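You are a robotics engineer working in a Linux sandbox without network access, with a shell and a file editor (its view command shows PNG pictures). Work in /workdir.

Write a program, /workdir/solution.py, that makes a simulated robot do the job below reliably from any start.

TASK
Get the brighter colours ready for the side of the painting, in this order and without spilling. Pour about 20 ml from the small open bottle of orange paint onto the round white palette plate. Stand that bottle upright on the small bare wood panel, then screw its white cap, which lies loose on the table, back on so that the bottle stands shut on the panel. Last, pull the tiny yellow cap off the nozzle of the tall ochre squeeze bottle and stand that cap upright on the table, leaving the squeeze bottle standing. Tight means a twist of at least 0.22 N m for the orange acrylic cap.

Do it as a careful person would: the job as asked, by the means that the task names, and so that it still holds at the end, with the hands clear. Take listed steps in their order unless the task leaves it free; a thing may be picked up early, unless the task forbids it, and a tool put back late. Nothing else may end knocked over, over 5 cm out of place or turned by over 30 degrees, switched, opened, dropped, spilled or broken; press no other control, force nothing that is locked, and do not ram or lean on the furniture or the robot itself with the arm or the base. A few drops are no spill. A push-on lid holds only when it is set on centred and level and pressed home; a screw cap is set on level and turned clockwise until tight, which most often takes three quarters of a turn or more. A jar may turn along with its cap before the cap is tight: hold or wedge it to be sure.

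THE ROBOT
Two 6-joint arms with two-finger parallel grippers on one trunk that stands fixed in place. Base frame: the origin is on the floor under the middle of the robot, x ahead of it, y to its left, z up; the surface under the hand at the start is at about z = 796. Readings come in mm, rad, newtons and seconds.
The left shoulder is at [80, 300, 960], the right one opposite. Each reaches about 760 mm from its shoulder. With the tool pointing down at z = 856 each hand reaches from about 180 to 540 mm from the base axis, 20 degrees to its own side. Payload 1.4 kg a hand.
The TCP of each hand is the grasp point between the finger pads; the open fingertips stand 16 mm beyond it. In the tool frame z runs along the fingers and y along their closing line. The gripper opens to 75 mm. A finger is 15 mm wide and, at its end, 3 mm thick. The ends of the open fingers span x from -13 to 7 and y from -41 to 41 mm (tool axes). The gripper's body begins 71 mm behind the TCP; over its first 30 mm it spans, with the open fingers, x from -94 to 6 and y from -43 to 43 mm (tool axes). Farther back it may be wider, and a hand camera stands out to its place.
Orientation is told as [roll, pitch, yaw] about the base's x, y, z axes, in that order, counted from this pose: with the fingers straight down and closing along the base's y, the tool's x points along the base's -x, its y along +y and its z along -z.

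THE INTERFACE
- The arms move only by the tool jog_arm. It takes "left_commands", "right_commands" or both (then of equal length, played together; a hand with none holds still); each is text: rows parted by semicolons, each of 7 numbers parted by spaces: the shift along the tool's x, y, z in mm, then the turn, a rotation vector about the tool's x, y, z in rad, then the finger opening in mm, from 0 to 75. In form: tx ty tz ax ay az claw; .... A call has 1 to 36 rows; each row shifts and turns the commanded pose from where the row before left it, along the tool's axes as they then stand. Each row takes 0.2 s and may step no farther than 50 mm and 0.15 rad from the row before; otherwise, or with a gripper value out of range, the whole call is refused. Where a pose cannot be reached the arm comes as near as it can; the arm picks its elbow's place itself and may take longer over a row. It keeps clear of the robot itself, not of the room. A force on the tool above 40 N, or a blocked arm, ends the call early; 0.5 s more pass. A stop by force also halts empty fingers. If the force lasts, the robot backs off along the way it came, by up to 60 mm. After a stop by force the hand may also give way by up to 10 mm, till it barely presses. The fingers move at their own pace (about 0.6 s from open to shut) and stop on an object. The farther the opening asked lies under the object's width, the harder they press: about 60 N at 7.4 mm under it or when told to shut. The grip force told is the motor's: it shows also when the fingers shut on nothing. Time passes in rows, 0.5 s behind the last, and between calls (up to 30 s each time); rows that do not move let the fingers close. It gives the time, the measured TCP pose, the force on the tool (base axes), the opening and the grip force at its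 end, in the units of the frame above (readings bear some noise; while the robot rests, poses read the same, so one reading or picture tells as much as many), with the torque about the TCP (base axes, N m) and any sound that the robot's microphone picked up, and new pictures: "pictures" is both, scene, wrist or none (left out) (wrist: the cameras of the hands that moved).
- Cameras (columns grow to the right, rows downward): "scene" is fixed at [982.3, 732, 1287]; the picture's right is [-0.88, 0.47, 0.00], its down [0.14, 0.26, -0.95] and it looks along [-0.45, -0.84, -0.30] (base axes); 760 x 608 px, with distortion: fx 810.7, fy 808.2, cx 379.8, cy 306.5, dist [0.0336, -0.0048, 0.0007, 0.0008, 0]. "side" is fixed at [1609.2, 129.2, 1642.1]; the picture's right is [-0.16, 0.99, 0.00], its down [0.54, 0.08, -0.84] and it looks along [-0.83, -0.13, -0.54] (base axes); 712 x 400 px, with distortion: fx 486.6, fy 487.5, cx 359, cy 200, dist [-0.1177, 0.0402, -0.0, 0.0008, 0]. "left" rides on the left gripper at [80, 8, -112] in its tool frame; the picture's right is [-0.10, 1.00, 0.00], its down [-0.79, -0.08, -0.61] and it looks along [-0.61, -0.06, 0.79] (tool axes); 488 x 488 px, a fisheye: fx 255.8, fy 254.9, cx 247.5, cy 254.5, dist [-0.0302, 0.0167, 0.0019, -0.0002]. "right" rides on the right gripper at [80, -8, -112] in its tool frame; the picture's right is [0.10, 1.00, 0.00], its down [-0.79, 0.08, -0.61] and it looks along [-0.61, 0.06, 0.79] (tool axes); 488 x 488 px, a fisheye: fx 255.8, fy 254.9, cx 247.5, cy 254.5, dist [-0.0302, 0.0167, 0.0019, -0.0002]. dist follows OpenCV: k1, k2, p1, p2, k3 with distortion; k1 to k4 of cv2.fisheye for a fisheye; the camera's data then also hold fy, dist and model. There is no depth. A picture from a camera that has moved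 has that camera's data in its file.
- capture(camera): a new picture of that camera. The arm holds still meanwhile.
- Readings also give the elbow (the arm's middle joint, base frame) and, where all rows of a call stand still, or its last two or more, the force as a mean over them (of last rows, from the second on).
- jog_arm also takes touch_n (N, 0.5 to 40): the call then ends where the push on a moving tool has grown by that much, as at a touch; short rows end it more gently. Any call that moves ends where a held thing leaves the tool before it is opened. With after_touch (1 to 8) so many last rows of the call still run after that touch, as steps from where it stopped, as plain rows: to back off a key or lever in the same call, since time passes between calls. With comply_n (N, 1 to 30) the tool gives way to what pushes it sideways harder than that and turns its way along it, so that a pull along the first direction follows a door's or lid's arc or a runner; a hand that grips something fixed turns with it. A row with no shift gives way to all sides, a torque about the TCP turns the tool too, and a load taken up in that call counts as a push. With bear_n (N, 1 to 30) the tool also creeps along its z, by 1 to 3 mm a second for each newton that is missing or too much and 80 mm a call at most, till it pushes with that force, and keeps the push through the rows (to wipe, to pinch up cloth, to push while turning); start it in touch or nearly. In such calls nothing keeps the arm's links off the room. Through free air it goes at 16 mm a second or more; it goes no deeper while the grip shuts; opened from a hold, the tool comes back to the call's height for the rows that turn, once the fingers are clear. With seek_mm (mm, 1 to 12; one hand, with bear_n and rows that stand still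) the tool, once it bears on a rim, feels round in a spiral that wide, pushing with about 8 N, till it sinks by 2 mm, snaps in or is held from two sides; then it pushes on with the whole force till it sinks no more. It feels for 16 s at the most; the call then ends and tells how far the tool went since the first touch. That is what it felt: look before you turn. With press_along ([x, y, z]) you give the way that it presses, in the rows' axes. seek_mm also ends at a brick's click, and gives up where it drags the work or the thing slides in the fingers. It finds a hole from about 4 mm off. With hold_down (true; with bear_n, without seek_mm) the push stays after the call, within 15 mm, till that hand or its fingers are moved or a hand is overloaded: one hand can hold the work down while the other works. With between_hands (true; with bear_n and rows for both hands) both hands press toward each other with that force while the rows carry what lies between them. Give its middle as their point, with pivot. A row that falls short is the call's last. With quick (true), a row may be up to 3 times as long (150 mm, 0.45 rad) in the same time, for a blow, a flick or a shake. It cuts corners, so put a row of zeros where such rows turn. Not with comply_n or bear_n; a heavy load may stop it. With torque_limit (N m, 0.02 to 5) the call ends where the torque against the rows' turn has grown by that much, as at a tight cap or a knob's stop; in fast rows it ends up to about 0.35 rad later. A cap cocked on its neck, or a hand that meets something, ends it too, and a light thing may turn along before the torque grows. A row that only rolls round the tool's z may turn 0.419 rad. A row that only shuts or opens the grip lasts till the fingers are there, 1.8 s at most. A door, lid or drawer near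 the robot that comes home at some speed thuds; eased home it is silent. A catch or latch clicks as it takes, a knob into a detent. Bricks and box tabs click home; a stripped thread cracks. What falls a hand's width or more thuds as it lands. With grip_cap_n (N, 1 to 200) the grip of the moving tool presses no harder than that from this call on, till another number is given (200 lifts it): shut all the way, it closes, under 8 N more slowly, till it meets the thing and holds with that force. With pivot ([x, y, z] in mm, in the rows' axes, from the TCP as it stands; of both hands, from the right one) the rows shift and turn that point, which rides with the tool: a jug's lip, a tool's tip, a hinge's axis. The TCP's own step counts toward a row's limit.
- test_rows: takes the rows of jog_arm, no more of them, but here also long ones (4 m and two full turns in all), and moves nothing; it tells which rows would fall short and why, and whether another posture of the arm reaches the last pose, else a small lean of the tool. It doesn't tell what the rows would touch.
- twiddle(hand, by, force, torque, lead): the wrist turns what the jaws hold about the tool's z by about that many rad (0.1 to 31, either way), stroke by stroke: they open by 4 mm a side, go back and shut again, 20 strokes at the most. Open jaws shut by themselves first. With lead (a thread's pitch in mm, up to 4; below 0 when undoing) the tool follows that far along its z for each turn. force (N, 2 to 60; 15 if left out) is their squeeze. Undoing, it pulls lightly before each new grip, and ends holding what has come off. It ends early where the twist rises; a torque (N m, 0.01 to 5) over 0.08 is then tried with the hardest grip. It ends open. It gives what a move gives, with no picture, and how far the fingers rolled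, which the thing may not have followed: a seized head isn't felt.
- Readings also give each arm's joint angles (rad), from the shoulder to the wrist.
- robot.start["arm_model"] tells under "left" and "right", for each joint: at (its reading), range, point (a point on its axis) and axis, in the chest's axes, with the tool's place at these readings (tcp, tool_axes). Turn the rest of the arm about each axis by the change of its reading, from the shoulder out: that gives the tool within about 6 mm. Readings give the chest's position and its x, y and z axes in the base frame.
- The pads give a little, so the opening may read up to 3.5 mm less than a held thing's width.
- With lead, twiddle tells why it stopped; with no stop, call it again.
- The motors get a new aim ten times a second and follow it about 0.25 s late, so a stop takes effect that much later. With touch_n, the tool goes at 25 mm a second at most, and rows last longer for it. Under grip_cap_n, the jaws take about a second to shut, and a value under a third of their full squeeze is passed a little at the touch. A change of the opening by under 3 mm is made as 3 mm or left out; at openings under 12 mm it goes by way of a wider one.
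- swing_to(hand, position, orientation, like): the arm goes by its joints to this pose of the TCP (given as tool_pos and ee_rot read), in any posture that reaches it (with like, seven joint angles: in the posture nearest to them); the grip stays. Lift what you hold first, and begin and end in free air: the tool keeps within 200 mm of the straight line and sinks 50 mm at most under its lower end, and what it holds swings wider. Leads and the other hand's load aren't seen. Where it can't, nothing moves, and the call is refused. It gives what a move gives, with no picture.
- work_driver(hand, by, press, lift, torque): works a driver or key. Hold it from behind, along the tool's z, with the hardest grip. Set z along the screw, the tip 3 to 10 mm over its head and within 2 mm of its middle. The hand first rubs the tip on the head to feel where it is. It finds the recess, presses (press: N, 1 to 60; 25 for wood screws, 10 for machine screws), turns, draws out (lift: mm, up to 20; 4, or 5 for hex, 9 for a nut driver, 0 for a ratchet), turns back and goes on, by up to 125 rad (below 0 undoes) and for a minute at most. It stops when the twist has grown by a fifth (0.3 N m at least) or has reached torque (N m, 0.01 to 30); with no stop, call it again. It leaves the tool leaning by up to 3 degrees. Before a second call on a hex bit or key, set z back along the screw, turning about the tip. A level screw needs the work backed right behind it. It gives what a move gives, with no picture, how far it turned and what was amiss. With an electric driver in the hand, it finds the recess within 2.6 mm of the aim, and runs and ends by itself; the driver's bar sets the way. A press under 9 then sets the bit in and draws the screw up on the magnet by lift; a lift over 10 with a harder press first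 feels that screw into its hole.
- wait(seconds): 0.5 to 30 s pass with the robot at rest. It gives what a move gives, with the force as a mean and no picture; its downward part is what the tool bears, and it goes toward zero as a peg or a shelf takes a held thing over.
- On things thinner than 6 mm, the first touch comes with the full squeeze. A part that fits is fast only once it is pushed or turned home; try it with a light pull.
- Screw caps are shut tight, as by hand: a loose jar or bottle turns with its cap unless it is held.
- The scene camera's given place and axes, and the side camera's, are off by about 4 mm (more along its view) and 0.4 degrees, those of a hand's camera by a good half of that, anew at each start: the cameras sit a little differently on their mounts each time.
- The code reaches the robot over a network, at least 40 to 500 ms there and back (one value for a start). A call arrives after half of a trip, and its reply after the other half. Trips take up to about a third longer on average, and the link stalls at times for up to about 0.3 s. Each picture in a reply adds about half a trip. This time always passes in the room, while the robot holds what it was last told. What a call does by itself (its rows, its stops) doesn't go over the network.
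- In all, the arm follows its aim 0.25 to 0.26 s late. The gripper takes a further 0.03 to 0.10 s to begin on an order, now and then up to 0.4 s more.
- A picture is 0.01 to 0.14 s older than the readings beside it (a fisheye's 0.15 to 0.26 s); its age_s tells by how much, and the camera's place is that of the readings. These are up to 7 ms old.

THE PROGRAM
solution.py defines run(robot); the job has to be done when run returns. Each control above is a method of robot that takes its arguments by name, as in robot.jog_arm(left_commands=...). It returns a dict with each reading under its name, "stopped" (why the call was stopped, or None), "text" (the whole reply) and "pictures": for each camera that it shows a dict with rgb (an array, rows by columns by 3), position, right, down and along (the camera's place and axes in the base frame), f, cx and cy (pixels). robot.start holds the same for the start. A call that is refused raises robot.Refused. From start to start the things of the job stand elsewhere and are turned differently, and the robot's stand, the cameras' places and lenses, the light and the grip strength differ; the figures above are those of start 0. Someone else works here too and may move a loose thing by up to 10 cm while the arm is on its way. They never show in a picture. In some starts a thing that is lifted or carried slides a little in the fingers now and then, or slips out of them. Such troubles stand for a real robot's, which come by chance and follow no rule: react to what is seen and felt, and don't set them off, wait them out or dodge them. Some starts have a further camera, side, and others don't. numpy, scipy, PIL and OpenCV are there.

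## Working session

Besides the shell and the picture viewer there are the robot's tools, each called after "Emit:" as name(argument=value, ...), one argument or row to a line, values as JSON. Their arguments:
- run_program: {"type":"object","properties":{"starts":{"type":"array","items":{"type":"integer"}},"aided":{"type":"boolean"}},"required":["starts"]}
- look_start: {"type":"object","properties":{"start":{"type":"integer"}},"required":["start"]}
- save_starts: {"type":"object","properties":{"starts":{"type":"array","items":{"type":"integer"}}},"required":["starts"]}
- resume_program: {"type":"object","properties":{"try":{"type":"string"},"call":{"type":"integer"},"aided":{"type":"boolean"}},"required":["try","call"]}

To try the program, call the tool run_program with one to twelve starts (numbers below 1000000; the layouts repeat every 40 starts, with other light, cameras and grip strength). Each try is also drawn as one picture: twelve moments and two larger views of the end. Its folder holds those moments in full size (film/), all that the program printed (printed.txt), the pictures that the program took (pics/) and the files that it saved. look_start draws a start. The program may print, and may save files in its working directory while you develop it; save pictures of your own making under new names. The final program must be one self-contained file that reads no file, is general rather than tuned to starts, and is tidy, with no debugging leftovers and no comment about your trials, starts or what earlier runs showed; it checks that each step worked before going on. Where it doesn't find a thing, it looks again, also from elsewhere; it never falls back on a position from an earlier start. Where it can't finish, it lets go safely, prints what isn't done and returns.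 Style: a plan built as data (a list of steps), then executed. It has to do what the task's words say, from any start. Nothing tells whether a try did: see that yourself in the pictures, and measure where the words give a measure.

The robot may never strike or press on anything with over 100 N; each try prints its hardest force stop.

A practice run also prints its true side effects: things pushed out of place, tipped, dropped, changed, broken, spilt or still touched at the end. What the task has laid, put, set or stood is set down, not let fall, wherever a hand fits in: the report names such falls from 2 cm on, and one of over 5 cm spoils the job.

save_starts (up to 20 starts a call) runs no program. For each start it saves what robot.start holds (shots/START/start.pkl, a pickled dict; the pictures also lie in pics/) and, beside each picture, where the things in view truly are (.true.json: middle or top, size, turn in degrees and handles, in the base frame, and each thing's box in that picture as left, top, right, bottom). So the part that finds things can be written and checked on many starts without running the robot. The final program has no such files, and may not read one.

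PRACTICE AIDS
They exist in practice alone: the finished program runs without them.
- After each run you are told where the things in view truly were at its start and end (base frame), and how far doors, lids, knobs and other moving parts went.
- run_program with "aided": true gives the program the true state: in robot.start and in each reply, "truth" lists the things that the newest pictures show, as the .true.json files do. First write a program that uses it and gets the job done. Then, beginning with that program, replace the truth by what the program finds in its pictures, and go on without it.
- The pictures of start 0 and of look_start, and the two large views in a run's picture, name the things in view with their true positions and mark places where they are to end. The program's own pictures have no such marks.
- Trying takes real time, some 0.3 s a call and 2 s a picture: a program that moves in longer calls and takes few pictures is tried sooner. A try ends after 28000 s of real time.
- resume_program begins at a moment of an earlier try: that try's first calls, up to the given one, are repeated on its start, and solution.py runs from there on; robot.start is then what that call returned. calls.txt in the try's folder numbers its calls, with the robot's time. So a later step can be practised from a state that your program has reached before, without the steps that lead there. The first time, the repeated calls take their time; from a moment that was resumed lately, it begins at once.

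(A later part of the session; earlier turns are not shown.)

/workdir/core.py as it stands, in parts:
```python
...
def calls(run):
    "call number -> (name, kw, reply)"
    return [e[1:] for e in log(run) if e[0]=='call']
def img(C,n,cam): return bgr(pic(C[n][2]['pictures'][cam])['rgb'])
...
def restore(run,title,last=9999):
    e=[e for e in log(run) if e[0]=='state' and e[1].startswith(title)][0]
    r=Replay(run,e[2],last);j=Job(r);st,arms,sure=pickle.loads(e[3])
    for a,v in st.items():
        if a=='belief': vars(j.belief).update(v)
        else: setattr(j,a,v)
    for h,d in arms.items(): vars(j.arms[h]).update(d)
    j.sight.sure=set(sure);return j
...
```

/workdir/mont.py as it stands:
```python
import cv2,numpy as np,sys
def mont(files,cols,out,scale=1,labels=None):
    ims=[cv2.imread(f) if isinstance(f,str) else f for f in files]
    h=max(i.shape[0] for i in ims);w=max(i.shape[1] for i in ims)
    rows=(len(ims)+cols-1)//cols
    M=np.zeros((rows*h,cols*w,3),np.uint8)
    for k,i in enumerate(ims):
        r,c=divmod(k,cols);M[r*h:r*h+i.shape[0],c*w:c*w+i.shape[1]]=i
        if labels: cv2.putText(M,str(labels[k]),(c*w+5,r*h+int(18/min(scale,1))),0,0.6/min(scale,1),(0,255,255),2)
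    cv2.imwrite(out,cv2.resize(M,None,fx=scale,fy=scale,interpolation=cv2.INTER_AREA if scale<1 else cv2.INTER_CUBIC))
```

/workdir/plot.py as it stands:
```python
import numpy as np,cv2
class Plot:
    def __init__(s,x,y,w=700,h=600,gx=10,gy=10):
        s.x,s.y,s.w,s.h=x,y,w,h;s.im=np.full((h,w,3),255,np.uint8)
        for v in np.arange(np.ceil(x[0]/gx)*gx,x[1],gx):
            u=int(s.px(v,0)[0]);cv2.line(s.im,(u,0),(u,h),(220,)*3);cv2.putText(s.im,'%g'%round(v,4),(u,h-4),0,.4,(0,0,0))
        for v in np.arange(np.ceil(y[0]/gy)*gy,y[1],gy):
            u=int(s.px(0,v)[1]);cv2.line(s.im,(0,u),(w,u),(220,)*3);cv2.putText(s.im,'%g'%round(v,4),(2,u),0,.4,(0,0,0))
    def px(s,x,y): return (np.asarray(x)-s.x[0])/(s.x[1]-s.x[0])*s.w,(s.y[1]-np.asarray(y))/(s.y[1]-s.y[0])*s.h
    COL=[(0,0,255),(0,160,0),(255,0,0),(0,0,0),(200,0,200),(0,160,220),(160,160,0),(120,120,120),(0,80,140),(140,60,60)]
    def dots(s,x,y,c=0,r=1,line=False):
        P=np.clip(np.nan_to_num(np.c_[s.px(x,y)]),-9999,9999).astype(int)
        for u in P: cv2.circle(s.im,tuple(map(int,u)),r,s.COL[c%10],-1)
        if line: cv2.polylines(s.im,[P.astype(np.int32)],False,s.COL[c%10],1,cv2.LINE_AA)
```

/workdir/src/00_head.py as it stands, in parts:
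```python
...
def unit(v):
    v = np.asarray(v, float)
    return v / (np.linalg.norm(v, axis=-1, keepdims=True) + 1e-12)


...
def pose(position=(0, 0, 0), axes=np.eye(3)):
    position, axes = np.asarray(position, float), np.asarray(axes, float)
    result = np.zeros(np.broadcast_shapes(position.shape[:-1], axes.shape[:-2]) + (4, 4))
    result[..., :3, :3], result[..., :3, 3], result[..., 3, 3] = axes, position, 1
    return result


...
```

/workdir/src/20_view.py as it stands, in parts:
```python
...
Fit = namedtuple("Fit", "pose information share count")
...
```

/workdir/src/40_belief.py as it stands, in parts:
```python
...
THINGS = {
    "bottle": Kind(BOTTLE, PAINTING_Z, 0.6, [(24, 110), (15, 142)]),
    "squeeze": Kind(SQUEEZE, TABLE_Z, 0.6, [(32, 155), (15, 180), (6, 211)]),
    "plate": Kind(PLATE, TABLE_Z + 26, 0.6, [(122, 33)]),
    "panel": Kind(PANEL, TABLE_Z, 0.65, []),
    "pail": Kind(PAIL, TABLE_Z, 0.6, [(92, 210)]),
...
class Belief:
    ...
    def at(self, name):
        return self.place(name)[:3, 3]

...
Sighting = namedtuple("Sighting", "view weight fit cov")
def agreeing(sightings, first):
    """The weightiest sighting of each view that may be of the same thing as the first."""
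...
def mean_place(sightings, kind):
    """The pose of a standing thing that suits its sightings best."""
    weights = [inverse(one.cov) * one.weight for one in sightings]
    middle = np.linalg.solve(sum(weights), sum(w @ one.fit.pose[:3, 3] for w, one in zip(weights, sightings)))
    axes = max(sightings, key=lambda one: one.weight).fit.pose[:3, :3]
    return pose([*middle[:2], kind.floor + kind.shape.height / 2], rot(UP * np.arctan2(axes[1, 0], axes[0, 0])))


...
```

```bash
cd /workdir; cat > t42.py <<'E'
from core import *
res=pickle.load(open('rolls.pkl','rb'))
for R,t,b,out,_ in res:
    s=f"{R[-8:]} true {t[:2].round()} bel {(b-t)[:2].round() if b is not None else None} |"
    for nm,n,cam,merit,share,count,p,eye,info in out:
        if nm=='roll' and merit>0.9 and cam!='side' and abs(p[2]-939)<30:
            d=p-t
            s+=f" {cam[0]}{n}:{merit:.2f}" + (f"({d[0]:.0f},{d[1]:.0f},{d[2]:.0f})" if np.linalg.norm(d)<150 else '*')
    print(s)
E
python3 t42.py; sed -n 150,193p src/20_view.py
```

```text
_start11 true [ 641. -363.] bel [ 17. -10.] | s0:1.50(7,5,5) s0:1.46(-6,-30,1) s0:1.34(-24,-79,-5) s0:1.32(17,36,8) s2:1.50(7,6,5) s2:1.44(-15,-56,-2) s2:1.34* s2:1.32(17,35,7) r4:1.38(57,-8,-4) r4:1.27(-9,-2,7) s5:1.47(2,-6,3) s5:1.46(-16,-56,-2) s5:1.42(1,-7,3) s5:1.29(17,34,7) r7:1.55(33,-27,0) r7:1.46(39,-32,-1) r7:1.43(6,-6,4) r7:1.14* s8:1.49(-6,-25,1) s8:1.48(1,-6,3) s8:1.29(17,34,7) s8:1.26(-41,-111,-8) r10:1.51(27,-16,-4) r10:1.41(11,-8,-0) r10:1.10(-87,32,14) r10:1.06* s11:1.48(-9,-34,-1) s11:1.48(1,-6,3) s11:1.32(17,36,8) s11:1.24(-40,-108,-7)
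_start13 true [ 641. -413.] bel [12. -4.] | s0:1.61(2,-19,-1) s0:1.43* s0:1.39(-67,-124,-11) s0:1.35* r0:0.94* s2:1.59(2,-19,-1) s2:1.41* s2:1.40* s2:1.38(-61,-108,-7) r4:0.93* r4:0.92* s5:1.62(2,-19,-1) s5:1.48(-61,-103,-4) s5:1.38(-43,-84,-7) s5:1.37* r7:1.36(35,-24,-15) r7:1.29(51,-39,-3) r7:1.14(68,-56,5) s8:1.64(2,-19,-1) s8:1.49(-59,-98,-4) s8:1.38* s8:1.38(-45,-86,-7) r10:1.22(37,-16,-1) r10:1.21* r10:1.19(72,-34,-5) r10:1.17(107,-55,-10) s11:1.63(2,-19,-1) s11:1.46(-59,-98,-4) s11:1.38* s11:1.36(-43,-84,-7)
_start14 true [ 641. -363.] bel [15. -8.] | s0:1.35(18,17,10) s0:1.35(-8,-26,4) s0:1.32(22,23,1) s0:1.14(-60,-97,-5) r0:1.11* r0:0.94* s2:1.32(18,16,10) s2:1.31(-9,-28,4) s2:1.29(23,24,1) s2:1.18(-65,-103,-6) r4:1.29(67,-12,-3) r4:1.21(92,-17,2) r4:1.09(3,-28,4) r4:0.94* s5:1.39(17,15,10) s5:1.32(22,23,1) s5:1.19(-58,-98,-6) s5:1.12(-72,-115,-7) r7:1.33(47,-43,-14) s8:1.32(18,16,10) s8:1.30(-7,-25,4) s8:1.29(22,23,1) s8:1.13(-58,-93,-4) r10:1.52(16,-5,0) r10:1.49(16,-5,0) r10:1.46(47,-22,-6) r10:1.13(-96,50,15) s11:1.32(17,15,10) s11:1.31(22,23,1) s11:1.30(-11,-32,3) s11:1.12(-60,-96,-5)
_start17 true [ 691. -363.] bel [25. -7.] | s0:1.43(7,-35,-1) s0:1.31(1,45,-4) s0:1.23(8,108,13) s0:1.08* r0:0.94* s2:1.50(8,-26,0) s2:1.34(1,45,-4) s2:1.19(4,110,12) s2:1.07* r4:1.41(45,-6,-2) r4:1.23(-5,3,6) r4:1.03* r4:0.91* s5:1.48(9,-15,-4) s5:1.33(1,45,-4) s5:1.28(8,109,13) s5:1.11* r7:1.65(13,-2,3) r7:1.61(42,-22,0) r7:1.53(65,-38,-2) r7:1.36* s8:1.48(9,-15,-4) s8:1.32(5,78,5) s8:1.26(8,108,13) s8:1.07* r10:1.51(46,-15,-4) r10:1.39(4,-3,-2) r10:1.33(81,-31,-10) r10:1.12(-85,36,12) s11:1.48(9,-14,-4) s11:1.32(1,46,-4) s11:1.25(8,108,13) s11:1.08*
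9_start5 true [ 691. -413.] bel [11. -0.] | s0:1.54(2,-2,6) s0:1.51(-30,-73,-3) s0:1.46(2,-1,6) s0:1.44(20,39,11) s2:1.53(2,-2,6) s2:1.52(-30,-73,-3) s2:1.50(2,-1,6) s2:1.45(20,39,11) r4:1.53(8,-11,3) r4:1.32(71,-21,-4) r4:0.95* r4:0.94* s5:1.55(2,-2,6) s5:1.52(-30,-74,-3) s5:1.50(2,-1,6) s5:1.44(19,39,11) r7:1.18(21,-24,3) r7:1.12* r7:1.00* s8:1.54(2,-2,6) s8:1.50(2,-1,6) s8:1.50(-30,-74,-3) s8:1.43(20,39,11) r10:1.02(-1,-32,-2) s11:1.53(3,0,7) s11:1.50(-28,-69,-2) s11:1.47(3,1,7) s11:1.25*
9_start8 true [ 641. -363.] bel [13. -7.] | s0:1.33(-9,-28,-8) s0:1.01(-46,-70,-10) s0:0.95* s2:1.36(-8,-27,-8) s2:1.08(-41,-63,-8) s2:0.96* r4:1.41(37,-12,-2) r4:1.24(96,-17,-11) r4:1.16(-6,-24,10) r4:1.05* s5:1.32(-9,-27,-8) s5:1.03(-40,-63,-8) s5:0.98* r7:1.47(30,-25,3) r7:1.35(59,-48,0) r7:1.10* r7:0.90* s8:1.34(-9,-27,-8) s8:1.01(-42,-65,-9) s8:0.97* r10:1.48(37,-19,-5) r10:1.43(16,-7,-0) r10:1.36(77,-41,-13) r10:1.15(-94,46,14) s11:1.32(-8,-27,-8) s11:1.15(-39,-64,-10) s11:1.14(-7,-25,-7) s11:0.96*
start101 true [ 641. -363.] bel [-26. -25.] | s0:1.36(-13,-12,2) s0:1.14(-40,-37,-8) s0:1.08(34,32,2) r0:0.97* s2:1.34(-13,-12,2) s2:1.15(-34,-32,-6) s2:1.06(35,33,3) r4:1.25(-2,-31,-6) r4:1.13(-1,-6,5) r4:1.09* r4:1.05* s5:1.34(-13,-11,2) s5:1.12(-39,-37,-8) s5:1.08(35,33,3) r7:1.42* r7:1.24* r7:1.07(11,-18,3) s8:1.37(-12,-10,2) s8:1.14(-16,-14,1) s8:1.06(26,24,-1) r10:1.10(-81,-13,-3) r10:0.94* r10:0.93* s11:1.29(-12,-11,2) s11:1.09(-37,-35,-7) s11:1.08(38,35,4)
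start104 true [ 387. -391.] bel [21. 10.] | s0:1.17(-40,-55,-11) s0:1.16(-7,-6,-3) s0:1.14(-9,-8,-3) s0:1.12(24,51,2) s2:1.35(-1,2,-0) s2:1.34(1,4,0) s2:1.23(-69,-99,-16) s2:1.20(-76,-110,-18) r4:1.20* r4:1.12(41,-7,-4) s5:1.45(1,5,1) s5:1.43(-33,-45,-7) s5:1.41(3,8,2) s5:1.31(-76,-109,-17) s8:1.42(1,5,1) s8:1.40(3,8,2) s8:1.35(-72,-103,-16) s8:1.23* s11:1.29(-2,1,-1) s11:1.28(0,3,0) s11:1.25(-35,-49,-8) s11:1.14(-73,-105,-0)
start105 true [ 641. -363.] bel [ 0. -7.] | s0:1.31(-14,-19,-2) s0:1.18* s0:1.10(-47,-46,-5) s0:0.98* s2:1.27(-14,-19,-2) s2:1.11(-42,-43,-4) s2:1.01* s2:0.98* r4:1.45(25,-12,-1) r4:1.28(73,-15,-7) r4:1.07(-81,5,11) s5:1.25(-15,-20,-3) s5:1.22* s5:1.11(-46,-46,-5) s5:1.01* r7:1.64(23,-23,2) r7:1.56(25,-25,1) r7:1.42(49,-45,-1) r7:1.08* s8:1.24(-14,-19,-2) s8:1.14(-45,-46,-5) s8:1.01* s8:0.97* r10:1.18(60,8,-25) r10:1.00(-64,-16,-7) s11:1.29(-18,-23,-4) s11:1.08(-50,-51,-9) s11:0.94*
start116 true [ 691. -363.] bel [ 6. -2.] | s0:1.21(-2,-14,-1) s0:1.20(-43,-54,-3) s0:1.16(-1,-14,-0) s0:1.14* s2:1.21(-45,-57,-3) s2:1.20(-2,-15,-1) s2:1.15(-37,-48,-3) s2:1.12* r4:1.12(-34,8,2) r4:1.09* r4:1.05* r4:1.02* s5:1.20(-44,-55,-3) s5:1.20(-2,-15,-1) s5:1.18(-2,-15,-1) r7:1.43(122,-68,-2) r7:1.42* r7:1.42(99,-52,-0) r7:1.31(36,-19,-0) s8:1.19(-2,-14,-1) s8:1.19(-41,-51,-3) s8:1.15* s8:1.14(-26,-37,-3) r10:1.18(41,-15,-4) r10:1.09(88,-35,-12) s11:1.24(-2,-15,-1) s11:1.18(-43,-54,-3) s11:1.12* s11:1.08(32,27,5)
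start117 true [ 691. -413.] bel [-4.  2.] | s0:1.04(-62,-36,-11) s0:1.02(99,35,11) s2:1.04(-63,-37,-11) s2:1.02(96,33,10) r4:1.24(34,-21,4) r4:0.95* s5:0.99(98,34,11) s5:0.99(-47,-29,-7) r7:1.30(38,-34,-1) r7:1.24(23,-21,-7) s8:1.02(-42,-27,-7) s8:1.01(99,35,11) r10:1.59(37,-22,-4) r10:1.51(12,-7,-0) r10:1.39(74,-44,-11) r10:1.14(130,-70,-16) s11:1.01(-42,-27,-7) s11:0.99(98,34,11)
start120 true [ 641. -363.] bel [20. -7.] | s0:1.20(2,-14,1) s0:0.92(45,28,1) r0:1.09* r0:0.93* r0:0.93* s2:1.21(1,-14,1) s2:0.99(-39,-4,-9) s2:0.92(46,29,2) r4:1.43(71,-12,-2) r4:1.30(85,-14,-4) r4:1.01(-73,5,13) s5:1.20(1,-14,1) s5:0.97(46,29,1) r7:1.67(35,-25,4) r7:1.62(43,-31,3) r7:1.41(118,-80,2) r7:1.34* s8:1.25(2,-13,1) s8:0.96(47,29,2) r10:1.54(43,-20,-3) r10:1.46(18,-6,2) r10:1.36(78,-39,-10) r10:1.06(-47,21,7) s11:1.21(1,-14,1) s11:0.94(46,29,2)
start129 true [ 691. -363.] bel [ 2. -6.] | s0:0.97(121,9,16) s0:0.95* s2:1.01(126,10,17) s2:0.98* r4:1.21(53,-9,-9) r4:0.96* r4:0.93* s5:1.02* s5:1.01(121,8,16) s5:0.94* r7:1.60(-2,-4,6) r7:1.53(27,-25,3) r7:1.46(60,-48,-0) r7:1.30* s8:1.02(121,8,16) s8:0.95* s11:0.97(121,8,16) s11:0.95*
start132 true [ 691. -363.] bel [  1. -33.] | s0:1.70(-1,-7,4) s0:1.40(-25,-59,-1) s0:1.34(-42,-95,5) s0:1.25* r0:0.91* s2:1.68(-1,-7,4) s2:1.45(-25,-62,-2) s2:1.45(5,23,6) s2:1.30(-54,-134,1) r4:1.38(32,-12,4) r4:1.22(90,-16,-1) r4:0.90* s5:1.67(-1,-7,4) s5:1.63(-26,-73,-4) s5:1.37(-38,-86,5) s5:1.27(-53,-128,4) r7:1.64(29,-26,3) r7:1.54(53,-43,1) r7:1.37* r7:1.34* s8:1.68(-0,-6,4) s8:1.65(-27,-75,-4) s8:1.36(-38,-86,6) s8:1.25(-56,-133,0) r10:1.03* s11:1.61(-3,-13,2) s11:1.58(-27,-74,-4) s11:1.44(-27,-73,6) s11:1.23(-53,-129,3)
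start104 true [ 387. -391.] bel [20. 14.] | s0:1.18(-5,-6,-2) s0:1.17(-7,-8,-2) s0:1.15(-38,-56,-10) s0:1.03* r0:0.94* s2:1.35(1,1,0) s2:1.34(-1,-2,-1) s2:1.26(15,38,1) s2:1.20(-70,-103,-16) r4:1.23* r4:1.10(39,-0,-4) r4:0.97(-5,-5,-2) s5:1.47(3,4,2) s5:1.37(4,6,3) s5:1.36(-70,-103,-15) s5:1.23* s8:1.45(3,4,2) s8:1.39(4,7,3) s8:1.36(-70,-104,-15) s8:1.33(-73,-108,-16) s11:1.29(1,1,1) s11:1.27(-9,-13,-4) s11:1.13(-65,-96,0) s11:1.12*
start105 true [ 641. -363.] bel [ 1. -8.] | s0:1.31(-15,-19,-3) s0:1.18* s0:1.11(-47,-46,-5) s0:0.98* s2:1.26(-15,-19,-3) s2:1.13(-42,-43,-5) s2:1.01* s2:0.97* r4:1.44(50,-10,-4) r4:1.30(9,-8,2) r4:1.27(72,-14,-7) r4:1.06(-81,5,11) s5:1.24(-15,-20,-3) s5:1.22* s5:1.11(-46,-46,-5) s5:1.01* r7:1.67(23,-23,2) r7:1.55(26,-25,1) r7:1.12* r7:0.93* s8:1.23(-15,-19,-3) s8:1.14(-46,-47,-5) s8:1.00* s8:0.97* r10:1.16(60,8,-25) r10:1.01(-65,-16,-7) s11:1.30(-18,-23,-5) s11:1.08(-50,-51,-9) s11:0.94*
start110 true [ 691. -413.] bel [-10. -27.] | s0:1.21(-25,-29,-9) s0:1.01(39,44,11) s2:1.26(-25,-29,-10) s2:1.09(-29,-34,-5) s2:1.03(39,44,11) r4:0.93* s5:1.26(-24,-28,-9) s5:1.03(39,43,11) s5:0.91* s8:1.23(-25,-30,-10) s8:0.99(38,43,11) s8:0.94(-71,-71,-17) r10:1.30(6,-31,-14) s11:1.22(-26,-30,-10)
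start113 true [ 641. -463.] bel [ 5. -4.] | s0:1.14(38,16,11) s0:1.01(81,46,11) s0:0.99(84,48,12) s2:1.18(36,15,10) s2:1.02(81,46,11) r4:1.48(26,-12,2) r4:1.37(32,-15,0) r4:0.91* s5:1.15(43,20,12) s5:1.05* s5:1.00(82,47,12) r7:1.48(28,-32,-0) r7:1.44(35,-40,-4) r7:1.27(50,-56,2) r7:1.16(-62,57,5) s8:1.16(39,17,11) s8:1.01(81,46,11) r10:1.06(11,-11,-3) r10:0.94* s11:1.15(44,21,13) s11:1.01(81,46,11) s11:0.99(83,47,12)
start116 true [ 691. -363.] bel [ 6. -2.] | s0:1.20(-2,-14,-1) s0:1.19(-43,-54,-3) s0:1.16(-2,-14,-1) s0:1.13* s2:1.20(-42,-52,-3) s2:1.19(-2,-15,-1) s2:1.18(-2,-15,-1) s2:1.13* r4:1.09(-86,11,13) r4:1.05* r4:1.02* s5:1.20(-44,-54,-3) s5:1.20(-2,-15,-1) s5:1.18(-2,-15,-1) r7:1.42(97,-50,-0) r7:1.41* r7:1.39* r7:1.31(38,-20,-1) s8:1.19(-2,-14,-1) s8:1.18(-41,-52,-3) s8:1.15(-26,-37,-3) s8:1.14* r10:1.20(43,-16,-5) r10:1.12(87,-35,-12) s11:1.22(-2,-15,-1) s11:1.20(-40,-50,-3) s11:1.12* s11:1.08(32,27,5)
start118 true [ 691. -413.] bel [-42.  18.] | s0:1.15(-22,-25,-8) s0:1.01(23,17,1) s0:1.01* s2:1.14(-18,-21,-6) s2:1.02(-14,-18,-5) s2:0.98* r4:0.99(-25,-80,0) r4:0.95* s5:1.15(-16,-19,-5) s5:1.05(-9,-13,-2) s5:0.95* s8:1.12(-21,-24,-8) s8:1.01(24,18,0) s8:0.95* r10:1.22(-52,26,6) r10:1.20* r10:1.13* r10:1.09(44,-22,-5) s11:1.13(-15,-17,-5) s11:1.05(15,8,-2) s11:1.00*
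start142 true [ 691. -413.] bel [ -4. -17.] | s0:1.62(-10,-5,1) s0:1.53(-8,14,6) s0:1.34(-0,61,9) s0:1.21* r0:1.00* s2:1.63(-11,-9,0) s2:1.47(-7,18,7) s2:1.32(-1,66,11) s2:1.21(14,148,-7) r4:1.07(-69,69,-4) s5:1.61(-10,-2,2) s5:1.32(2,76,16) s5:1.17(12,145,-8) s5:1.14(-21,-40,-3) r7:1.33(30,-22,-13) r7:1.19(50,-38,-4) s8:1.63(-10,-4,1) s8:1.52(-8,10,5) s8:1.35(0,66,11) s8:1.19(14,148,-7) r10:1.31(37,-17,-4) r10:1.30(126,-60,-15) r10:1.26* r10:1.19(12,-2,1) s11:1.62(-11,-7,1) s11:1.50(-7,17,6) s11:1.37(-0,62,9) s11:1.21*
start147 true [ 641. -413.] bel [-16. -22.] | s0:1.46(-37,-46,-8) s0:1.43(-15,-16,-2) s0:1.17(-77,-98,-17) s0:0.99* s2:1.50(-16,-17,-3) s2:1.49(-19,-20,-4) s2:1.30(-62,-79,-16) s2:1.02* r4:1.24(5,-8,0) r4:0.99(-112,32,1) s5:1.49(-17,-18,-4) s5:1.43(-15,-16,-3) s5:1.25(-52,-66,-13) s5:1.06* s8:1.48(-17,-18,-4) s8:1.45(-15,-16,-3) s8:1.24(-66,-84,-16) r10:1.06(-4,-26,-2) r10:0.93(-68,-5,-0) s11:1.47(-17,-18,-3) s11:1.47(-37,-46,-8) s11:1.27(-60,-76,-15) s11:1.01*
start104 true [ 387. -391.] bel [22. 13.] | s0:1.18(-7,-7,-2) s0:1.17(-6,-6,-2) s0:1.17(-38,-55,-10) s0:1.11(44,80,-7) r0:0.94* s2:1.35(0,1,0) s2:1.32(-2,-1,-1) s2:1.27(15,39,1) s2:1.21(-73,-106,-17) r4:1.17* r4:1.15(39,-1,-3) s5:1.46(2,5,2) s5:1.40(4,8,2) s5:1.36(-67,-98,-15) s5:1.32(-75,-110,-17) s8:1.43(3,5,2) s8:1.39(4,8,2) s8:1.36(-70,-103,-16) s8:1.33(-74,-108,-17) s11:1.28(0,2,1) s11:1.25(2,5,1) s11:1.14(-67,-98,2) s11:1.12*
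start105 true [ 641. -363.] bel [ 1. -7.] | s0:1.31(-14,-19,-3) s0:1.18* s0:1.10(-47,-46,-5) s0:0.98* r0:0.90* s2:1.28(-14,-18,-2) s2:1.13(-42,-43,-5) s2:1.01* s2:0.98* r4:1.45(53,-10,-5) r4:1.28(74,-14,-9) r4:1.09(-81,5,11) s5:1.25(-15,-19,-3) s5:1.22* s5:1.11(-46,-46,-5) s5:1.01* r7:1.66(23,-23,2) r7:1.53(28,-27,2) r7:1.52(1,-4,4) r7:1.38(43,-39,8) s8:1.26(-14,-19,-2) s8:1.13(-44,-45,-5) s8:1.00* s8:0.98* r10:1.19(60,8,-25) r10:1.03(-64,-16,-8) s11:1.30(-17,-22,-4) s11:1.11(-50,-52,-9) s11:0.94*
start110 true [ 691. -413.] bel [-11. -27.] | s0:1.20(-26,-30,-9) s0:1.12(-23,-27,-7) s0:1.02(38,43,11) s2:1.27(-26,-30,-9) s2:1.13(-24,-27,-7) s2:1.08(-46,-53,-15) s2:1.03(38,43,11) s5:1.26(-25,-29,-9) s5:1.11(-8,-9,3) s5:1.10(-29,-33,-4) s5:1.03(38,43,11) r7:1.10* s8:1.21(-26,-30,-9) s8:0.99(38,43,11) r10:1.28(5,-31,-13) s11:1.21(-27,-30,-9) s11:1.10(-24,-27,-7) s11:0.92*
start113 true [ 641. -463.] bel [ 5. -4.] | s0:1.15(38,16,11) s0:1.02(81,46,11) s0:0.99(84,48,12) s2:1.19(34,13,9) s2:1.03(81,46,11) s2:1.01(84,48,12) r4:1.44(18,-8,-7) r4:1.37(28,-13,-1) r4:0.93* s5:1.15(44,20,12) s5:1.05* s5:1.01(82,47,11) r7:1.46(28,-31,-1) r7:1.41(36,-40,-2) r7:1.39(17,-18,-7) r7:1.02(-76,70,5) s8:1.16(40,17,11) s8:1.02(81,46,11) s8:0.99(83,47,12) r10:1.14(17,-14,-8) r10:0.92* s11:1.16(45,21,13) s11:1.02(81,46,11) s11:0.99(83,47,12)
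start118 true [ 691. -413.] bel [-47.  21.] | s0:1.13(-38,-39,-7) s0:1.07(-13,-19,-5) s0:0.97* s2:1.14(-36,-38,-8) s2:1.03(-13,-18,-4) s2:0.94* r4:0.99(-24,-80,1) r4:0.95* s5:1.13(-37,-40,-8) s5:1.09(-8,-13,-2) s5:0.97* r7:0.97* r7:0.92(122,-87,-2) s8:1.14(-30,-32,-6) s8:1.02(25,17,1) s8:0.96* r10:1.19(-53,26,5) r10:1.19* r10:1.08* r10:1.05* s11:1.14(-40,-43,-9) s11:1.07(16,8,-2) s11:0.99*
start147 true [ 641. -413.] bel [-16. -21.] | s0:1.45(-37,-45,-8) s0:1.43(-15,-16,-2) s0:1.20(-78,-100,-15) s0:0.99* r0:0.90* s2:1.49(-16,-17,-3) s2:1.48(-19,-21,-4) s2:1.29(-62,-79,-16) s2:1.03* r4:1.26(3,-7,1) r4:0.98* r4:0.98(-113,32,1) r4:0.92* s5:1.49(-17,-18,-4) s5:1.44(-16,-16,-3) s5:1.26(-52,-65,-13) s5:1.06* r7:0.90(6,-9,-3) s8:1.48(-17,-18,-4) s8:1.45(-15,-16,-3) s8:1.24(-66,-84,-16) s8:0.90* r10:1.07(-6,-25,1) r10:0.93(-68,-4,1) s11:1.48(-37,-46,-8) s11:1.47(-17,-18,-3) s11:1.26(-60,-76,-15) s11:1.02*
start202 true [ 641. -413.] bel [ -2. -17.] | s0:1.37(-10,-29,-11) s0:1.18(-4,-19,6) s0:1.06* s2:1.38(-10,-28,-11) s2:1.20(-10,-28,1) s2:1.07* r4:1.29(17,-9,-2) r4:0.97* r4:0.95* s5:1.32(-10,-29,-11) s5:1.23(-15,-35,-4) s5:1.07* r7:1.02(21,-15,-5) r7:0.94* s8:1.34(-10,-29,-11) s8:1.22(-18,-40,-5) s8:1.08* r10:1.58(14,-3,1) r10:1.50(35,-17,-3) r10:1.34(72,-41,-9) r10:1.05(-102,69,4) s11:1.33(-10,-29,-11) s11:1.25(-18,-39,-5) s11:1.06*
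start218 true [ 691. -363.] bel [ 33. -13.] | s0:1.03(94,38,10) s0:0.99(-60,-39,-8) s2:1.05(100,41,11) s2:0.99(-56,-37,-8) r4:1.10(106,-12,-9) r4:1.01* r4:1.01(21,-4,2) s5:1.02(92,37,9) s5:0.97(-59,-39,-8) r7:1.64(40,-24,2) r7:1.47(72,-45,-1) r7:1.38* r7:1.29* s8:1.01(90,36,9) s8:0.98(-37,-27,-4) r10:1.25(41,-17,-3) r10:1.19(63,-27,-7) r10:1.14* s11:1.00(92,37,10) s11:0.98(-57,-37,-8)
start220 true [ 691. -413.] bel [ 9. -7.] | s0:1.54(-8,-25,-6) s0:1.21(-25,-49,8) s0:1.13* s0:1.05* r0:0.93* s2:1.53(-8,-26,-6) s2:1.21(-25,-49,8) s2:1.14* s2:1.07* s5:1.52(-8,-25,-6) s5:1.22(-22,-45,9) s5:1.13* s5:1.06* r7:1.27(22,-19,-9) r7:1.25(37,-31,-3) s8:1.52(-8,-25,-6) s8:1.14* s8:1.07* s8:1.07* r10:1.57(10,-7,2) r10:1.53(36,-23,-3) r10:1.31* r10:1.28* s11:1.52(-8,-25,-6) s11:1.24(-23,-46,9) s11:1.14* s11:1.05*
start223 true [ 691. -363.] bel [13. -5.] | s0:1.43(-8,-18,-8) s0:1.22(-18,-33,-3) s0:0.95* s0:0.90* r0:0.97* s2:1.41(-8,-18,-7) s2:1.22(-19,-35,-4) s2:0.98* s2:0.97* r4:1.09(109,-12,-10) r4:1.04(37,-5,-1) r4:0.93(-33,4,8) s5:1.41(-8,-18,-7) s5:1.18(-20,-36,-4) s5:0.95* s5:0.91* r7:1.62(9,-5,3) r7:1.56(42,-27,-1) r7:1.51* r7:1.44* s8:1.41(-8,-18,-8) s8:1.21(-19,-34,-3) s8:0.99* s8:0.95* r10:1.49(33,-12,-1) r10:1.37(6,2,3) r10:1.34(78,-34,-8) r10:1.10* s11:1.41(-8,-19,-8) s11:1.18(-18,-34,-3) s11:0.97* s11:0.93*
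start224 true [ 387. -391.] bel [-27.  15.] | s0:1.18(-38,-46,-5) s0:1.16* s0:1.14(-81,-101,-13) s0:1.09(2,4,1) r0:0.94(-25,28,22) s2:1.19(1,3,0) s2:1.19(-22,-27,-4) s2:1.10(-75,-93,-13) s2:1.07* r4:1.38(-29,15,3) r4:0.92(1,-1,-2) s5:1.23* s5:1.19(-74,-91,-17) s5:1.18(-9,-10,-5) s5:1.13(83,125,13) r7:1.22* r7:1.15(31,9,-4) s8:1.26(-6,12,-4) s8:1.21(-56,-69,-9) s8:1.14* s8:1.12* s11:1.26(-1,19,-2) s11:1.15(4,6,2) s11:1.11(-44,-55,-7) s11:1.10*
start226 true [ 641. -363.] bel [ -7. -22.] | s0:1.31(-4,-13,-0) s0:0.97(-9,36,-0) r0:1.08* r0:0.95* s2:1.28(-5,-13,-0) s2:1.02(-47,-54,-13) r4:1.38(34,-11,-2) r4:1.34(14,-7,2) r4:1.21(86,-15,-8) r4:1.07(-99,17,12) s5:1.31(-5,-14,-1) s5:0.96(-37,-44,-6) r7:1.15(33,-29,1) r7:0.91* s8:1.30(-5,-14,-1) r10:1.25(14,-4,-0) r10:1.25(82,-43,-14) r10:1.20(78,-41,-13) s11:1.30(-5,-13,-0) s11:1.00(-9,36,-0)
start228 true [ 641. -363.] bel [-74.   1.] | s0:0.94(-136,-31,-6) r0:1.01* s2:0.97(-94,-23,-2) r4:1.13(-102,11,12) r4:1.11* r4:1.06* r4:0.98* s5:1.01(-97,-23,-2) r7:1.25* r7:1.23* r7:1.20(27,-33,2) r7:1.09* r10:0.99* s11:0.97(-101,-25,-5)
start229 true [ 691. -413.] bel [13. -9.] | s0:1.59(-6,-37,1) s0:1.58(12,3,5) s0:1.51(-30,-90,-3) s0:1.38* r0:0.90* s2:1.57(-6,-36,1) s2:1.56(13,4,5) s2:1.56(-21,-71,-2) s2:1.44(-38,-108,-5) r4:1.21(20,-13,15) r4:0.92(-24,79,-24) s5:1.58(13,4,5) s5:1.56(-7,-40,1) s5:1.54(-24,-77,-2) s5:1.40* r7:1.34(38,-32,-1) r7:1.27(23,-20,-7) r7:0.96* s8:1.63(12,2,4) s8:1.57(-19,-66,-1) s8:1.53(-33,-97,-4) s8:1.50(13,4,5) r10:1.57(12,-6,2) r10:1.57(38,-22,-3) r10:1.36(85,-51,-10) r10:1.09* s11:1.56(-6,-37,1) s11:1.55(12,4,5) s11:1.45(-30,-91,-4) s11:1.40*
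start231 true [ 691. -363.] bel [  3. -29.] | s0:1.42(-16,-36,-11) s0:1.13* s0:1.05* s0:1.01* r0:1.07* s2:1.43(-16,-36,-11) s2:1.13(-28,-54,-7) s2:1.07* s2:0.99* r4:1.18* r4:0.93* r4:0.92* s5:1.45(-16,-36,-11) s5:1.15* s5:1.09* s5:1.01* r7:1.62(31,-16,4) r7:1.57(75,-46,1) r7:1.52(114,-72,-1) r7:1.43* s8:1.44(-16,-36,-11) s8:1.22(-15,-34,-10) s8:1.16* s8:1.02* s11:1.42(-16,-36,-11) s11:1.14* s11:1.07* s11:0.90*
start234 true [ 641. -413.] bel [22. -9.] | s0:1.23(9,-11,-0) r0:0.92* s2:1.21(9,-11,-0) r4:1.36(3,-4,19) r4:1.17(37,-16,0) r4:1.09(-6,20,13) s5:1.22(9,-11,-0) r7:1.21(-14,-5,16) r7:1.18(-9,-10,13) s8:1.22(9,-10,-0) r10:1.48(17,-5,0) r10:1.40(68,-38,-9) r10:1.39(87,-50,-13) r10:0.93* s11:1.23(9,-11,-0)
start235 true [ 641. -413.] bel [ 20. -14.] | s0:1.25(5,-17,-2) s0:1.03(98,35,14) s0:0.90* s2:1.27(3,-18,-2) s2:1.03(110,42,20) s2:0.98* s2:0.92* r4:1.20(21,-18,-2) r4:0.93* s5:1.25(4,-17,-2) s5:1.06(118,46,22) s5:0.92* r7:1.42(39,-37,-1) r7:1.38(44,-42,-4) r7:1.00(-87,80,3) r7:0.93* s8:1.24(6,-16,-1) s8:1.00(116,46,22) s8:0.90* r10:1.57(15,-8,1) r10:1.46(36,-22,-2) r10:1.31(79,-52,-10) r10:1.10* s11:1.25(5,-17,-2) s11:1.08(68,19,13) s11:0.93*
start239 true [ 691. -413.] bel [-1. -1.] | s0:1.10(8,-6,2) r0:1.06* s2:1.08(9,-5,2) s2:0.99(-53,-50,-13) r4:1.13(23,-10,20) r4:0.90* s5:1.07(8,-7,2) r7:1.22(38,-28,2) s8:1.08(7,-7,2) r10:1.54(49,-25,-7) r10:1.52(22,-9,-3) r10:1.39(93,-52,-12) r10:1.25* s11:1.10(9,-5,2)
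    places = pixels[:, None] + steps[:, None] * normals[:, None]
    along = (normals[:, ::-1] * [1, -1])[:, None]
    values = 16 * np.sqrt(sum(sample(view.image, places + k * along) for k in (-1, 0, 1)) / 3 + 8)
    change = np.zeros(values.shape[:2], np.float32)
    change[:, 1:-1] = ((values[:, 2:] - values[:, :-2]) ** 2).sum(-1)
    strength = (change / (cv2.blur(change, (13, 1)) + 40)) ** 2
    if colour in view.like and colour != "white":
        inside = sample(view.like[colour], places - 2 * normals[:, None])
        outside = sample(view.like[colour], places + 2.5 * normals[:, None])
        strength *= np.where(plain[:, None], 0.3, 0.04 + inside * (1 - 0.8 * outside))
    return steps, strength


def fit_outline(view, shape, guess, slack, reach=5.0):
    """Move a shape from a guessed pose, within slack, till its outline lies on edges."""
    prior = np.diag(np.r_[slack, 0.4] ** -2.0)
    place, swell = guess, 0.0
    for sigma in np.geomspace(reach, 0.7, 5):
        points, outward, plain = shape.outline(place, view.eye)
        seen = sample(view.framed if shape.own else view.clear, view.pixel(points)) > 0.5
        if seen.sum() < 8:
            return None
        points, outward, plain = points[seen], outward[seen], plain[seen]
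        pixels = view.pixel(points)
        motion = np.stack([10 * (view.pixel(points + 0.1 * axis) - pixels) for axis in np.eye(3)], -1)
        tangents = np.einsum("nij,nj->ni", motion, np.cross(outward, unit(points - view.eye)))
        normals = unit(tangents)[:, ::-1] * [1, -1]
        normals *= np.sign(np.einsum("ni,nij,nj->n", normals, motion, outward))[:, None]
        shift = np.einsum("ni,nij->nj", normals, motion)
        slope = np.column_stack([shift, np.cross(points - place[:3, 3], shift), np.ones(len(shift))])
        steps, strength = edge_strength(view, pixels + swell * normals, normals,
                                        int(3 * sigma + 2), shape.colour, plain)
        so_far, change = np.r_[difference(place, guess), swell], np.zeros(7)
        for _ in range(6):
            votes = strength * np.exp(-0.5 * ((steps - (slope @ change)[:, None]) / sigma) ** 2)
            support = votes.sum(1)
            weight = support / (support + 0.5) * 0.5 / sigma ** 4      # coarse passes trust the guess
            information = slope.T @ (slope * weight[:, None]) + prior
            wanted = votes @ steps / (support + 1e-9)
            change = np.linalg.solve(information, slope.T @ (weight * wanted) - prior @ so_far)
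        place, swell = nudge(place, change[:6]), swell + change[6]
    good = support > 0.6
    information = inverse(inverse(information)[:6, :6])
    return Fit(place, information, good.sum() / max(seen.sum(), len(seen) / 2), good.sum())
```

```bash
cd /workdir; cat > t43.py <<'E'
from core import *
res=pickle.load(open('rolls.pkl','rb'))
gx,gy=np.meshgrid(np.arange(250,950,4.),np.arange(-700,100,4.));G=np.stack([gx,gy],-1)
def est(out,B,along,across,base,free=True,pw=1):
    views={}
    last=max(o[1] for o in out if o[2]=='scene')
    for nm,n,cam,merit,share,count,p,eye,info in out:
        if nm=='roll' and merit>base and abs(p[2]-939)<30 and cam!='side':
            if cam=='scene' and n not in(0,last): continue
            u=unit((p-eye)[:2]);d=G-p[:2]
            m=(d@u/along)**2+(d@[-u[1],u[0]]/across)**2
            k='scene' if cam=='scene' else n
            views[k]=np.maximum(views.get(k,0),(merit-base)**pw*np.exp(-.5*m))
    S=sum(views.values())
    if free:
        for n,r in(('squeeze',85),('plate',155),('panel',100),('bottle',70)):
            S=S*(np.linalg.norm(G-B[n][:2],axis=-1)>r)
    return G.reshape(-1,2)[S.argmax()]
cur=np.array([np.linalg.norm((b-t)[:2]) for R,t,b,out,B in res]);print('now',np.sort(cur)[[20,30,35,37,38,39]].round())
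for along,across,base in((30,12,.9),(50,12,.9),(80,12,.9),(50,18,.9),(50,12,.7),(80,18,.7),(120,15,.8)):
    E=np.array([est(out,B,along,across,base)-t[:2] for R,t,b,out,B in res]);e=np.linalg.norm(E,axis=1)
    print(along,across,base,np.sort(e)[[20,30,35,37,38,39]].round(),E.mean(0),[res[i][0][-3:] for i in np.argsort(e)[-3:]])
C=calls('024_start228')
ims=[img(C,n,'right')[::-1,::-1] for n in(4,7,10)]
cv2.imwrite('v/a.png',np.vstack([np.hstack(ims),np.hstack([img(C,0,'scene')[100:500,:732],img(C,11,'scene')[100:500,:732]])]))
E
python3 t43.py
```

```text
now [21. 29. 35. 46. 52. 74.]
30 12 0.9 [ 15.  26.  43. 149. 190. 195.] [ 19.2 -14.4] ['228', '118', '118']
50 12 0.9 [ 10.  17.  34.  39.  42. 149.] [ 8.6 -7.1] ['218', '117', '228']
80 12 0.9 [10. 15. 27. 31. 34. 34.] [ 4.4 -3.2] ['104', '110', '110']
50 18 0.9 [ 16.  24.  32.  39.  42. 149.] [ 9.7 -8.4] ['218', '117', '228']
50 12 0.7 [ 11.  18.  34.  34.  79. 149.] [ 6.7 -8.4] ['110', '118', '228']
80 18 0.7 [11. 17. 27. 31. 31. 34.] [ 4.9 -4.6] ['104', '104', '110']
120 15 0.8 [11. 13. 21. 34. 34. 34.] [ 3.4 -3.6] ['110', '104', '104']
```

View /workdir/v/a.png

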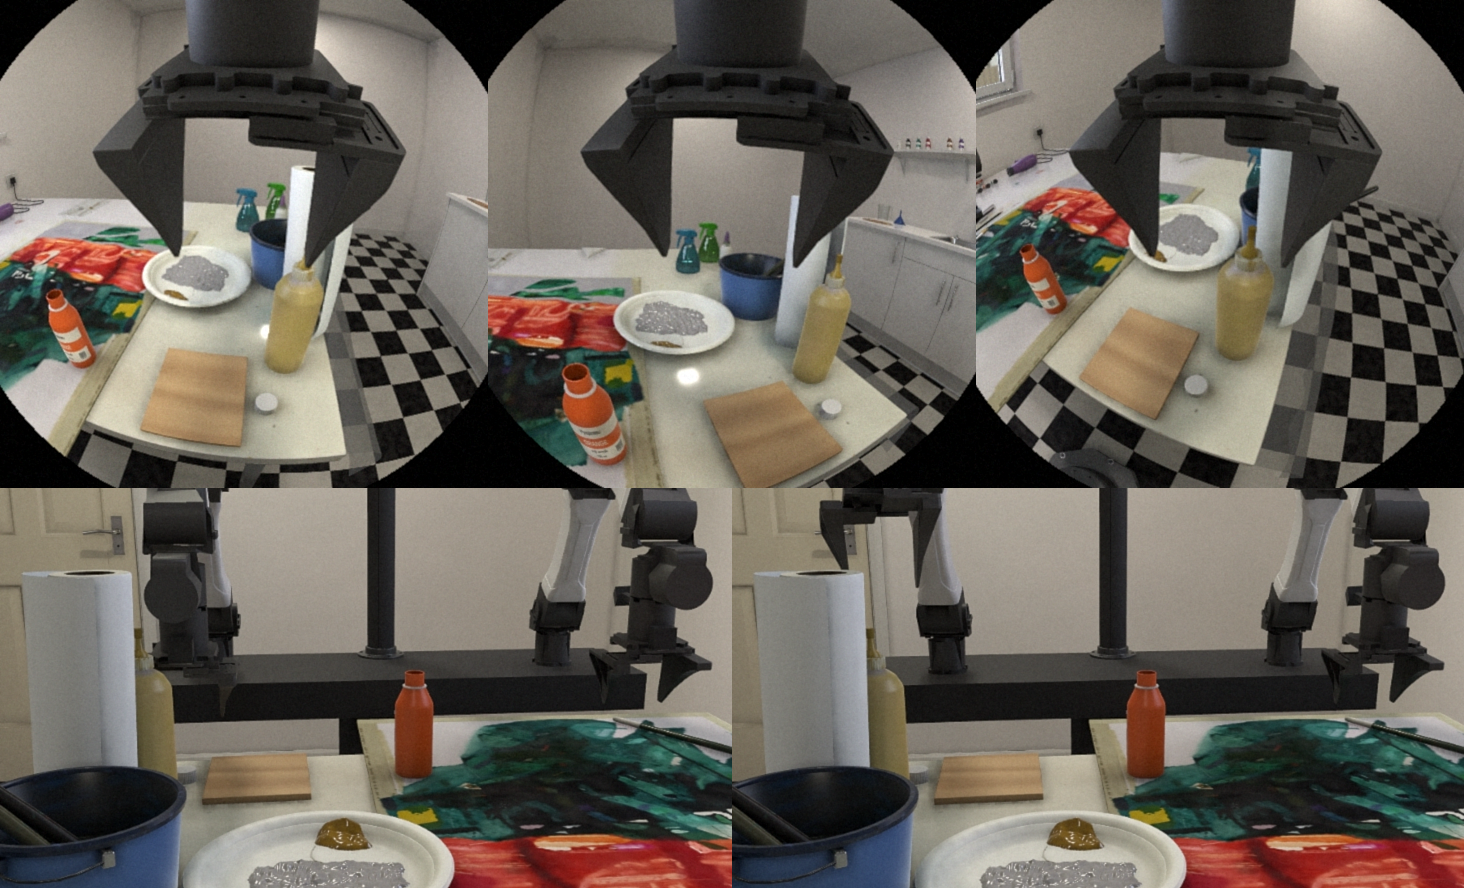

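```bash
cd /workdir; cat > t44.py <<'E'
from core import *
res=pickle.load(open('rolls.pkl','rb'))
class V:
    def __init__(s,eye): s.eye=eye
def est(out,B,along,gate,uselast):
    views={};S=[]
    last=max(o[1] for o in out if o[2]=='scene')
    for nm,n,cam,merit,share,count,p,eye,info in out:
        if nm=='roll' and merit>.9 and abs(p[2]-939)<30 and cam!='side':
            if cam=='scene' and n not in uselast(last): continue
            v=views.setdefault((cam,n),V(eye));sight=p-eye
            cov=np.outer(sight,sight)*(0.04**2+along**2/(sight@sight))+np.eye(3)*(4+0.01*np.linalg.norm(sight))**2
            S.append(Sighting(v,merit-.9,Fit(pose(p),0,0,0),cov))
    groups=[agreeing(S,s) for s in S]
    g=max(groups,key=lambda group:sum(one.weight for one in group))
    return mean_place(g,THINGS['roll'])[:2,3]
for ul in(lambda l:(0,),lambda l:(l,),lambda l:(0,l)):
  for along in(40,70,100,150):
    E=np.array([est(out,B,along,9,ul)-t[:2] for R,t,b,out,B in res]);e=np.linalg.norm(E,axis=1)
    print(ul(11),along,np.sort(e)[[20,30,35,37,38,39]].round(),E.mean(0),[res[i][0][-3:] for i in np.argsort(e)[-3:]])
E
python3 t44.py
```

```text
(0,) 40 [16. 26. 35. 36. 38. 46.] [ 6.01 -4.75] ['104', '101', '228']
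(0,) 70 [14. 25. 37. 39. 39. 50.] [ 3.42 -2.53] ['104', '104', '228']
(0,) 100 [13. 24. 39. 43. 43. 56.] [ 2.49 -1.57] ['104', '104', '228']
(0,) 150 [ 13.  31.  44.  61. 203. 211.] [-8.55  3.81] ['228', '120', '226']
(11,) 40 [16. 26. 36. 37. 38. 44.] [ 6.06 -4.6 ] ['104', '101', '228']
(11,) 70 [14. 25. 39. 39. 39. 46.] [ 3.54 -2.51] ['101', '104', '228']
(11,) 100 [13. 24. 40. 42. 43. 51.] [ 2.66 -1.65] ['104', '104', '228']
(11,) 150 [ 13.  24.  43.  54. 203. 212.] [-7.89  3.27] ['228', '120', '226']
(0, 11) 40 [15. 24. 35. 37. 37. 45.] [ 5.21 -4.18] ['104', '104', '228']
(0, 11) 70 [13. 25. 36. 39. 39. 45.] [ 3.73 -2.58] ['104', '104', '228']
(0, 11) 100 [13. 25. 36. 42. 42. 49.] [ 3.27 -1.91] ['104', '104', '228']
(0, 11) 150 [ 13.  30.  43.  51. 177. 180.] [-5.93  2.37] ['228', '120', '226']
```

```bash
cd /workdir; cat > t43.py <<'E'
from core import *
res=pickle.load(open('rolls.pkl','rb'))
gx,gy=np.meshgrid(np.arange(120,1080,4.),np.arange(-680,280,4.));G=np.stack([gx,gy],-1)
def est(out,B,along,across,base,use,free,name='roll',z=939):
    views={}
    last=max(o[1] for o in out if o[2]=='scene')
    for nm,n,cam,merit,share,count,p,eye,info in out:
        if nm==name and merit>base and abs(p[2]-z)<30 and (cam!='side' or 's' in use):
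            if cam=='scene' and not(n==0 and '0' in use or n==last and 'l' in use): continue
            if cam=='right' and n==0 and 'r' not in use: continue
            u=unit((p-eye)[:2]);d=G-p[:2]
            m=(d@u/along)**2+(d@[-u[1],u[0]]/across)**2
            k=cam,n
            views[k]=np.maximum(views.get(k,0),(merit-base)*np.exp(-.5*m))
    S=sum(views.values())
    if free:
        for n,r in(('squeeze',85),('plate',155),('panel',100),('bottle',70)):
            S=S*(np.linalg.norm(G-B[n][:2],axis=-1)>r)
    return G.reshape(-1,2)[S.argmax()],S.max()
for use in('0','l','0l','lr','0lrs','ls'):
  for free in(0,1):
    E=np.array([est(out,B,110,15,.8,use,free)[0]-t[:2] for R,t,b,out,B in res]);e=np.linalg.norm(E,axis=1)
    print(use,free,np.sort(e)[[20,30,35,37,38,39]].round(),E.mean(0),[res[i][0][-3:] for i in np.argsort(e)[-3:]])
for R,t,b,out,B in res[::2]:
    p,v=est(out,B,110,15,.8,'l',0,'pail',856);print(R[-3:],(p-B['plate'][:2]).round(),round(v,1),(restore(R,'take the orange').belief.at('pail')[:2]-B['plate'][:2]).round(),round(est(out,B,110,15,.8,'l',0)[1],1),end=' | ')
E
python3 t43.py
```

```text
0 0 [11. 15. 30. 37. 41. 41.] [ 4.9 -2.7] ['104', '104', '104']
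0 1 [11. 15. 26. 30. 35. 41.] [ 4.5 -3.2] ['110', '110', '104']
l 0 [11. 15. 30. 37. 37. 41.] [ 4.4 -2.4] ['104', '104', '104']
l 1 [11. 15. 25. 30. 30. 35.] [ 4.  -3.1] ['110', '104', '110']
0l 0 [11. 13. 30. 37. 37. 41.] [ 4.  -2.6] ['104', '104', '104']
0l 1 [11. 13. 23. 30. 30. 35.] [ 3.1 -3.9] ['110', '104', '110']
lr 0 [11. 15. 30. 37. 41. 43.] [ 4.5 -2.3] ['104', '104', '104']
lr 1 [11. 13. 23. 30. 30. 35.] [ 3.4 -3.8] ['110', '104', '110']
0lrs 0 [11. 13. 19. 27. 27. 33.] [ 2.1 -4.9] ['110', '110', '101']
0lrs 1 [11. 13. 19. 27. 27. 33.] [ 2.1 -4.9] ['110', '110', '101']
ls 0 [11. 15. 23. 25. 28. 33.] [ 3.3 -4.6] ['110', '104', '101']
ls 1 [11. 15. 23. 25. 25. 33.] [ 3.2 -4.7] ['110', '110', '101']
t11 [  47. -199.] 0.9 [  54. -206.] 2.6 | t14 [  44. -202.] 1.0 [  48. -205.] 2.1 | rt5 [  46. -201.] 1.4 [  58. -190.] 1.9 | 101 [  47. -196.] 1.6 [  47. -202.] 1.3 | 105 [  45. -199.] 1.8 [  47. -198.] 2.2 | 117 [  47. -200.] 1.3 [  49. -197.] 1.8 | 129 [  42. -198.] 0.9 [  48. -204.] 1.2 | 104 [-248. -142.] 0.2 [-203.  -48.] 0.7 | 110 [  48. -199.] 2.0 [  47. -202.] 0.9 | 116 [  46. -197.] 2.0 [  48. -201.] 1.4 | 142 [  51. -200.] 2.3 [  51. -203.] 1.7 | 104 [-252. -148.] 0.2 [-203.  -49.] 0.8 | 110 [  49. -198.] 1.8 [  47. -202.] 0.9 | 118 [  48. -199.] 2.1 [  46. -203.] 0.7 | 202 [  47. -200.] 1.1 [  47. -198.] 2.0 | 220 [  48. -201.] 2.4 [  47. -200.] 1.9 | 224 [-238. -107.] 0.2 [-202.  -52.] 1.0 | 228 [  49. -201.] 1.5 [  47. -201.] 0.7 | 231 [  46. -199.] 1.8 [  47. -203.] 1.4 | 235 [  43. -199.] 1.3 [  50. -197.] 2.2 | 
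```

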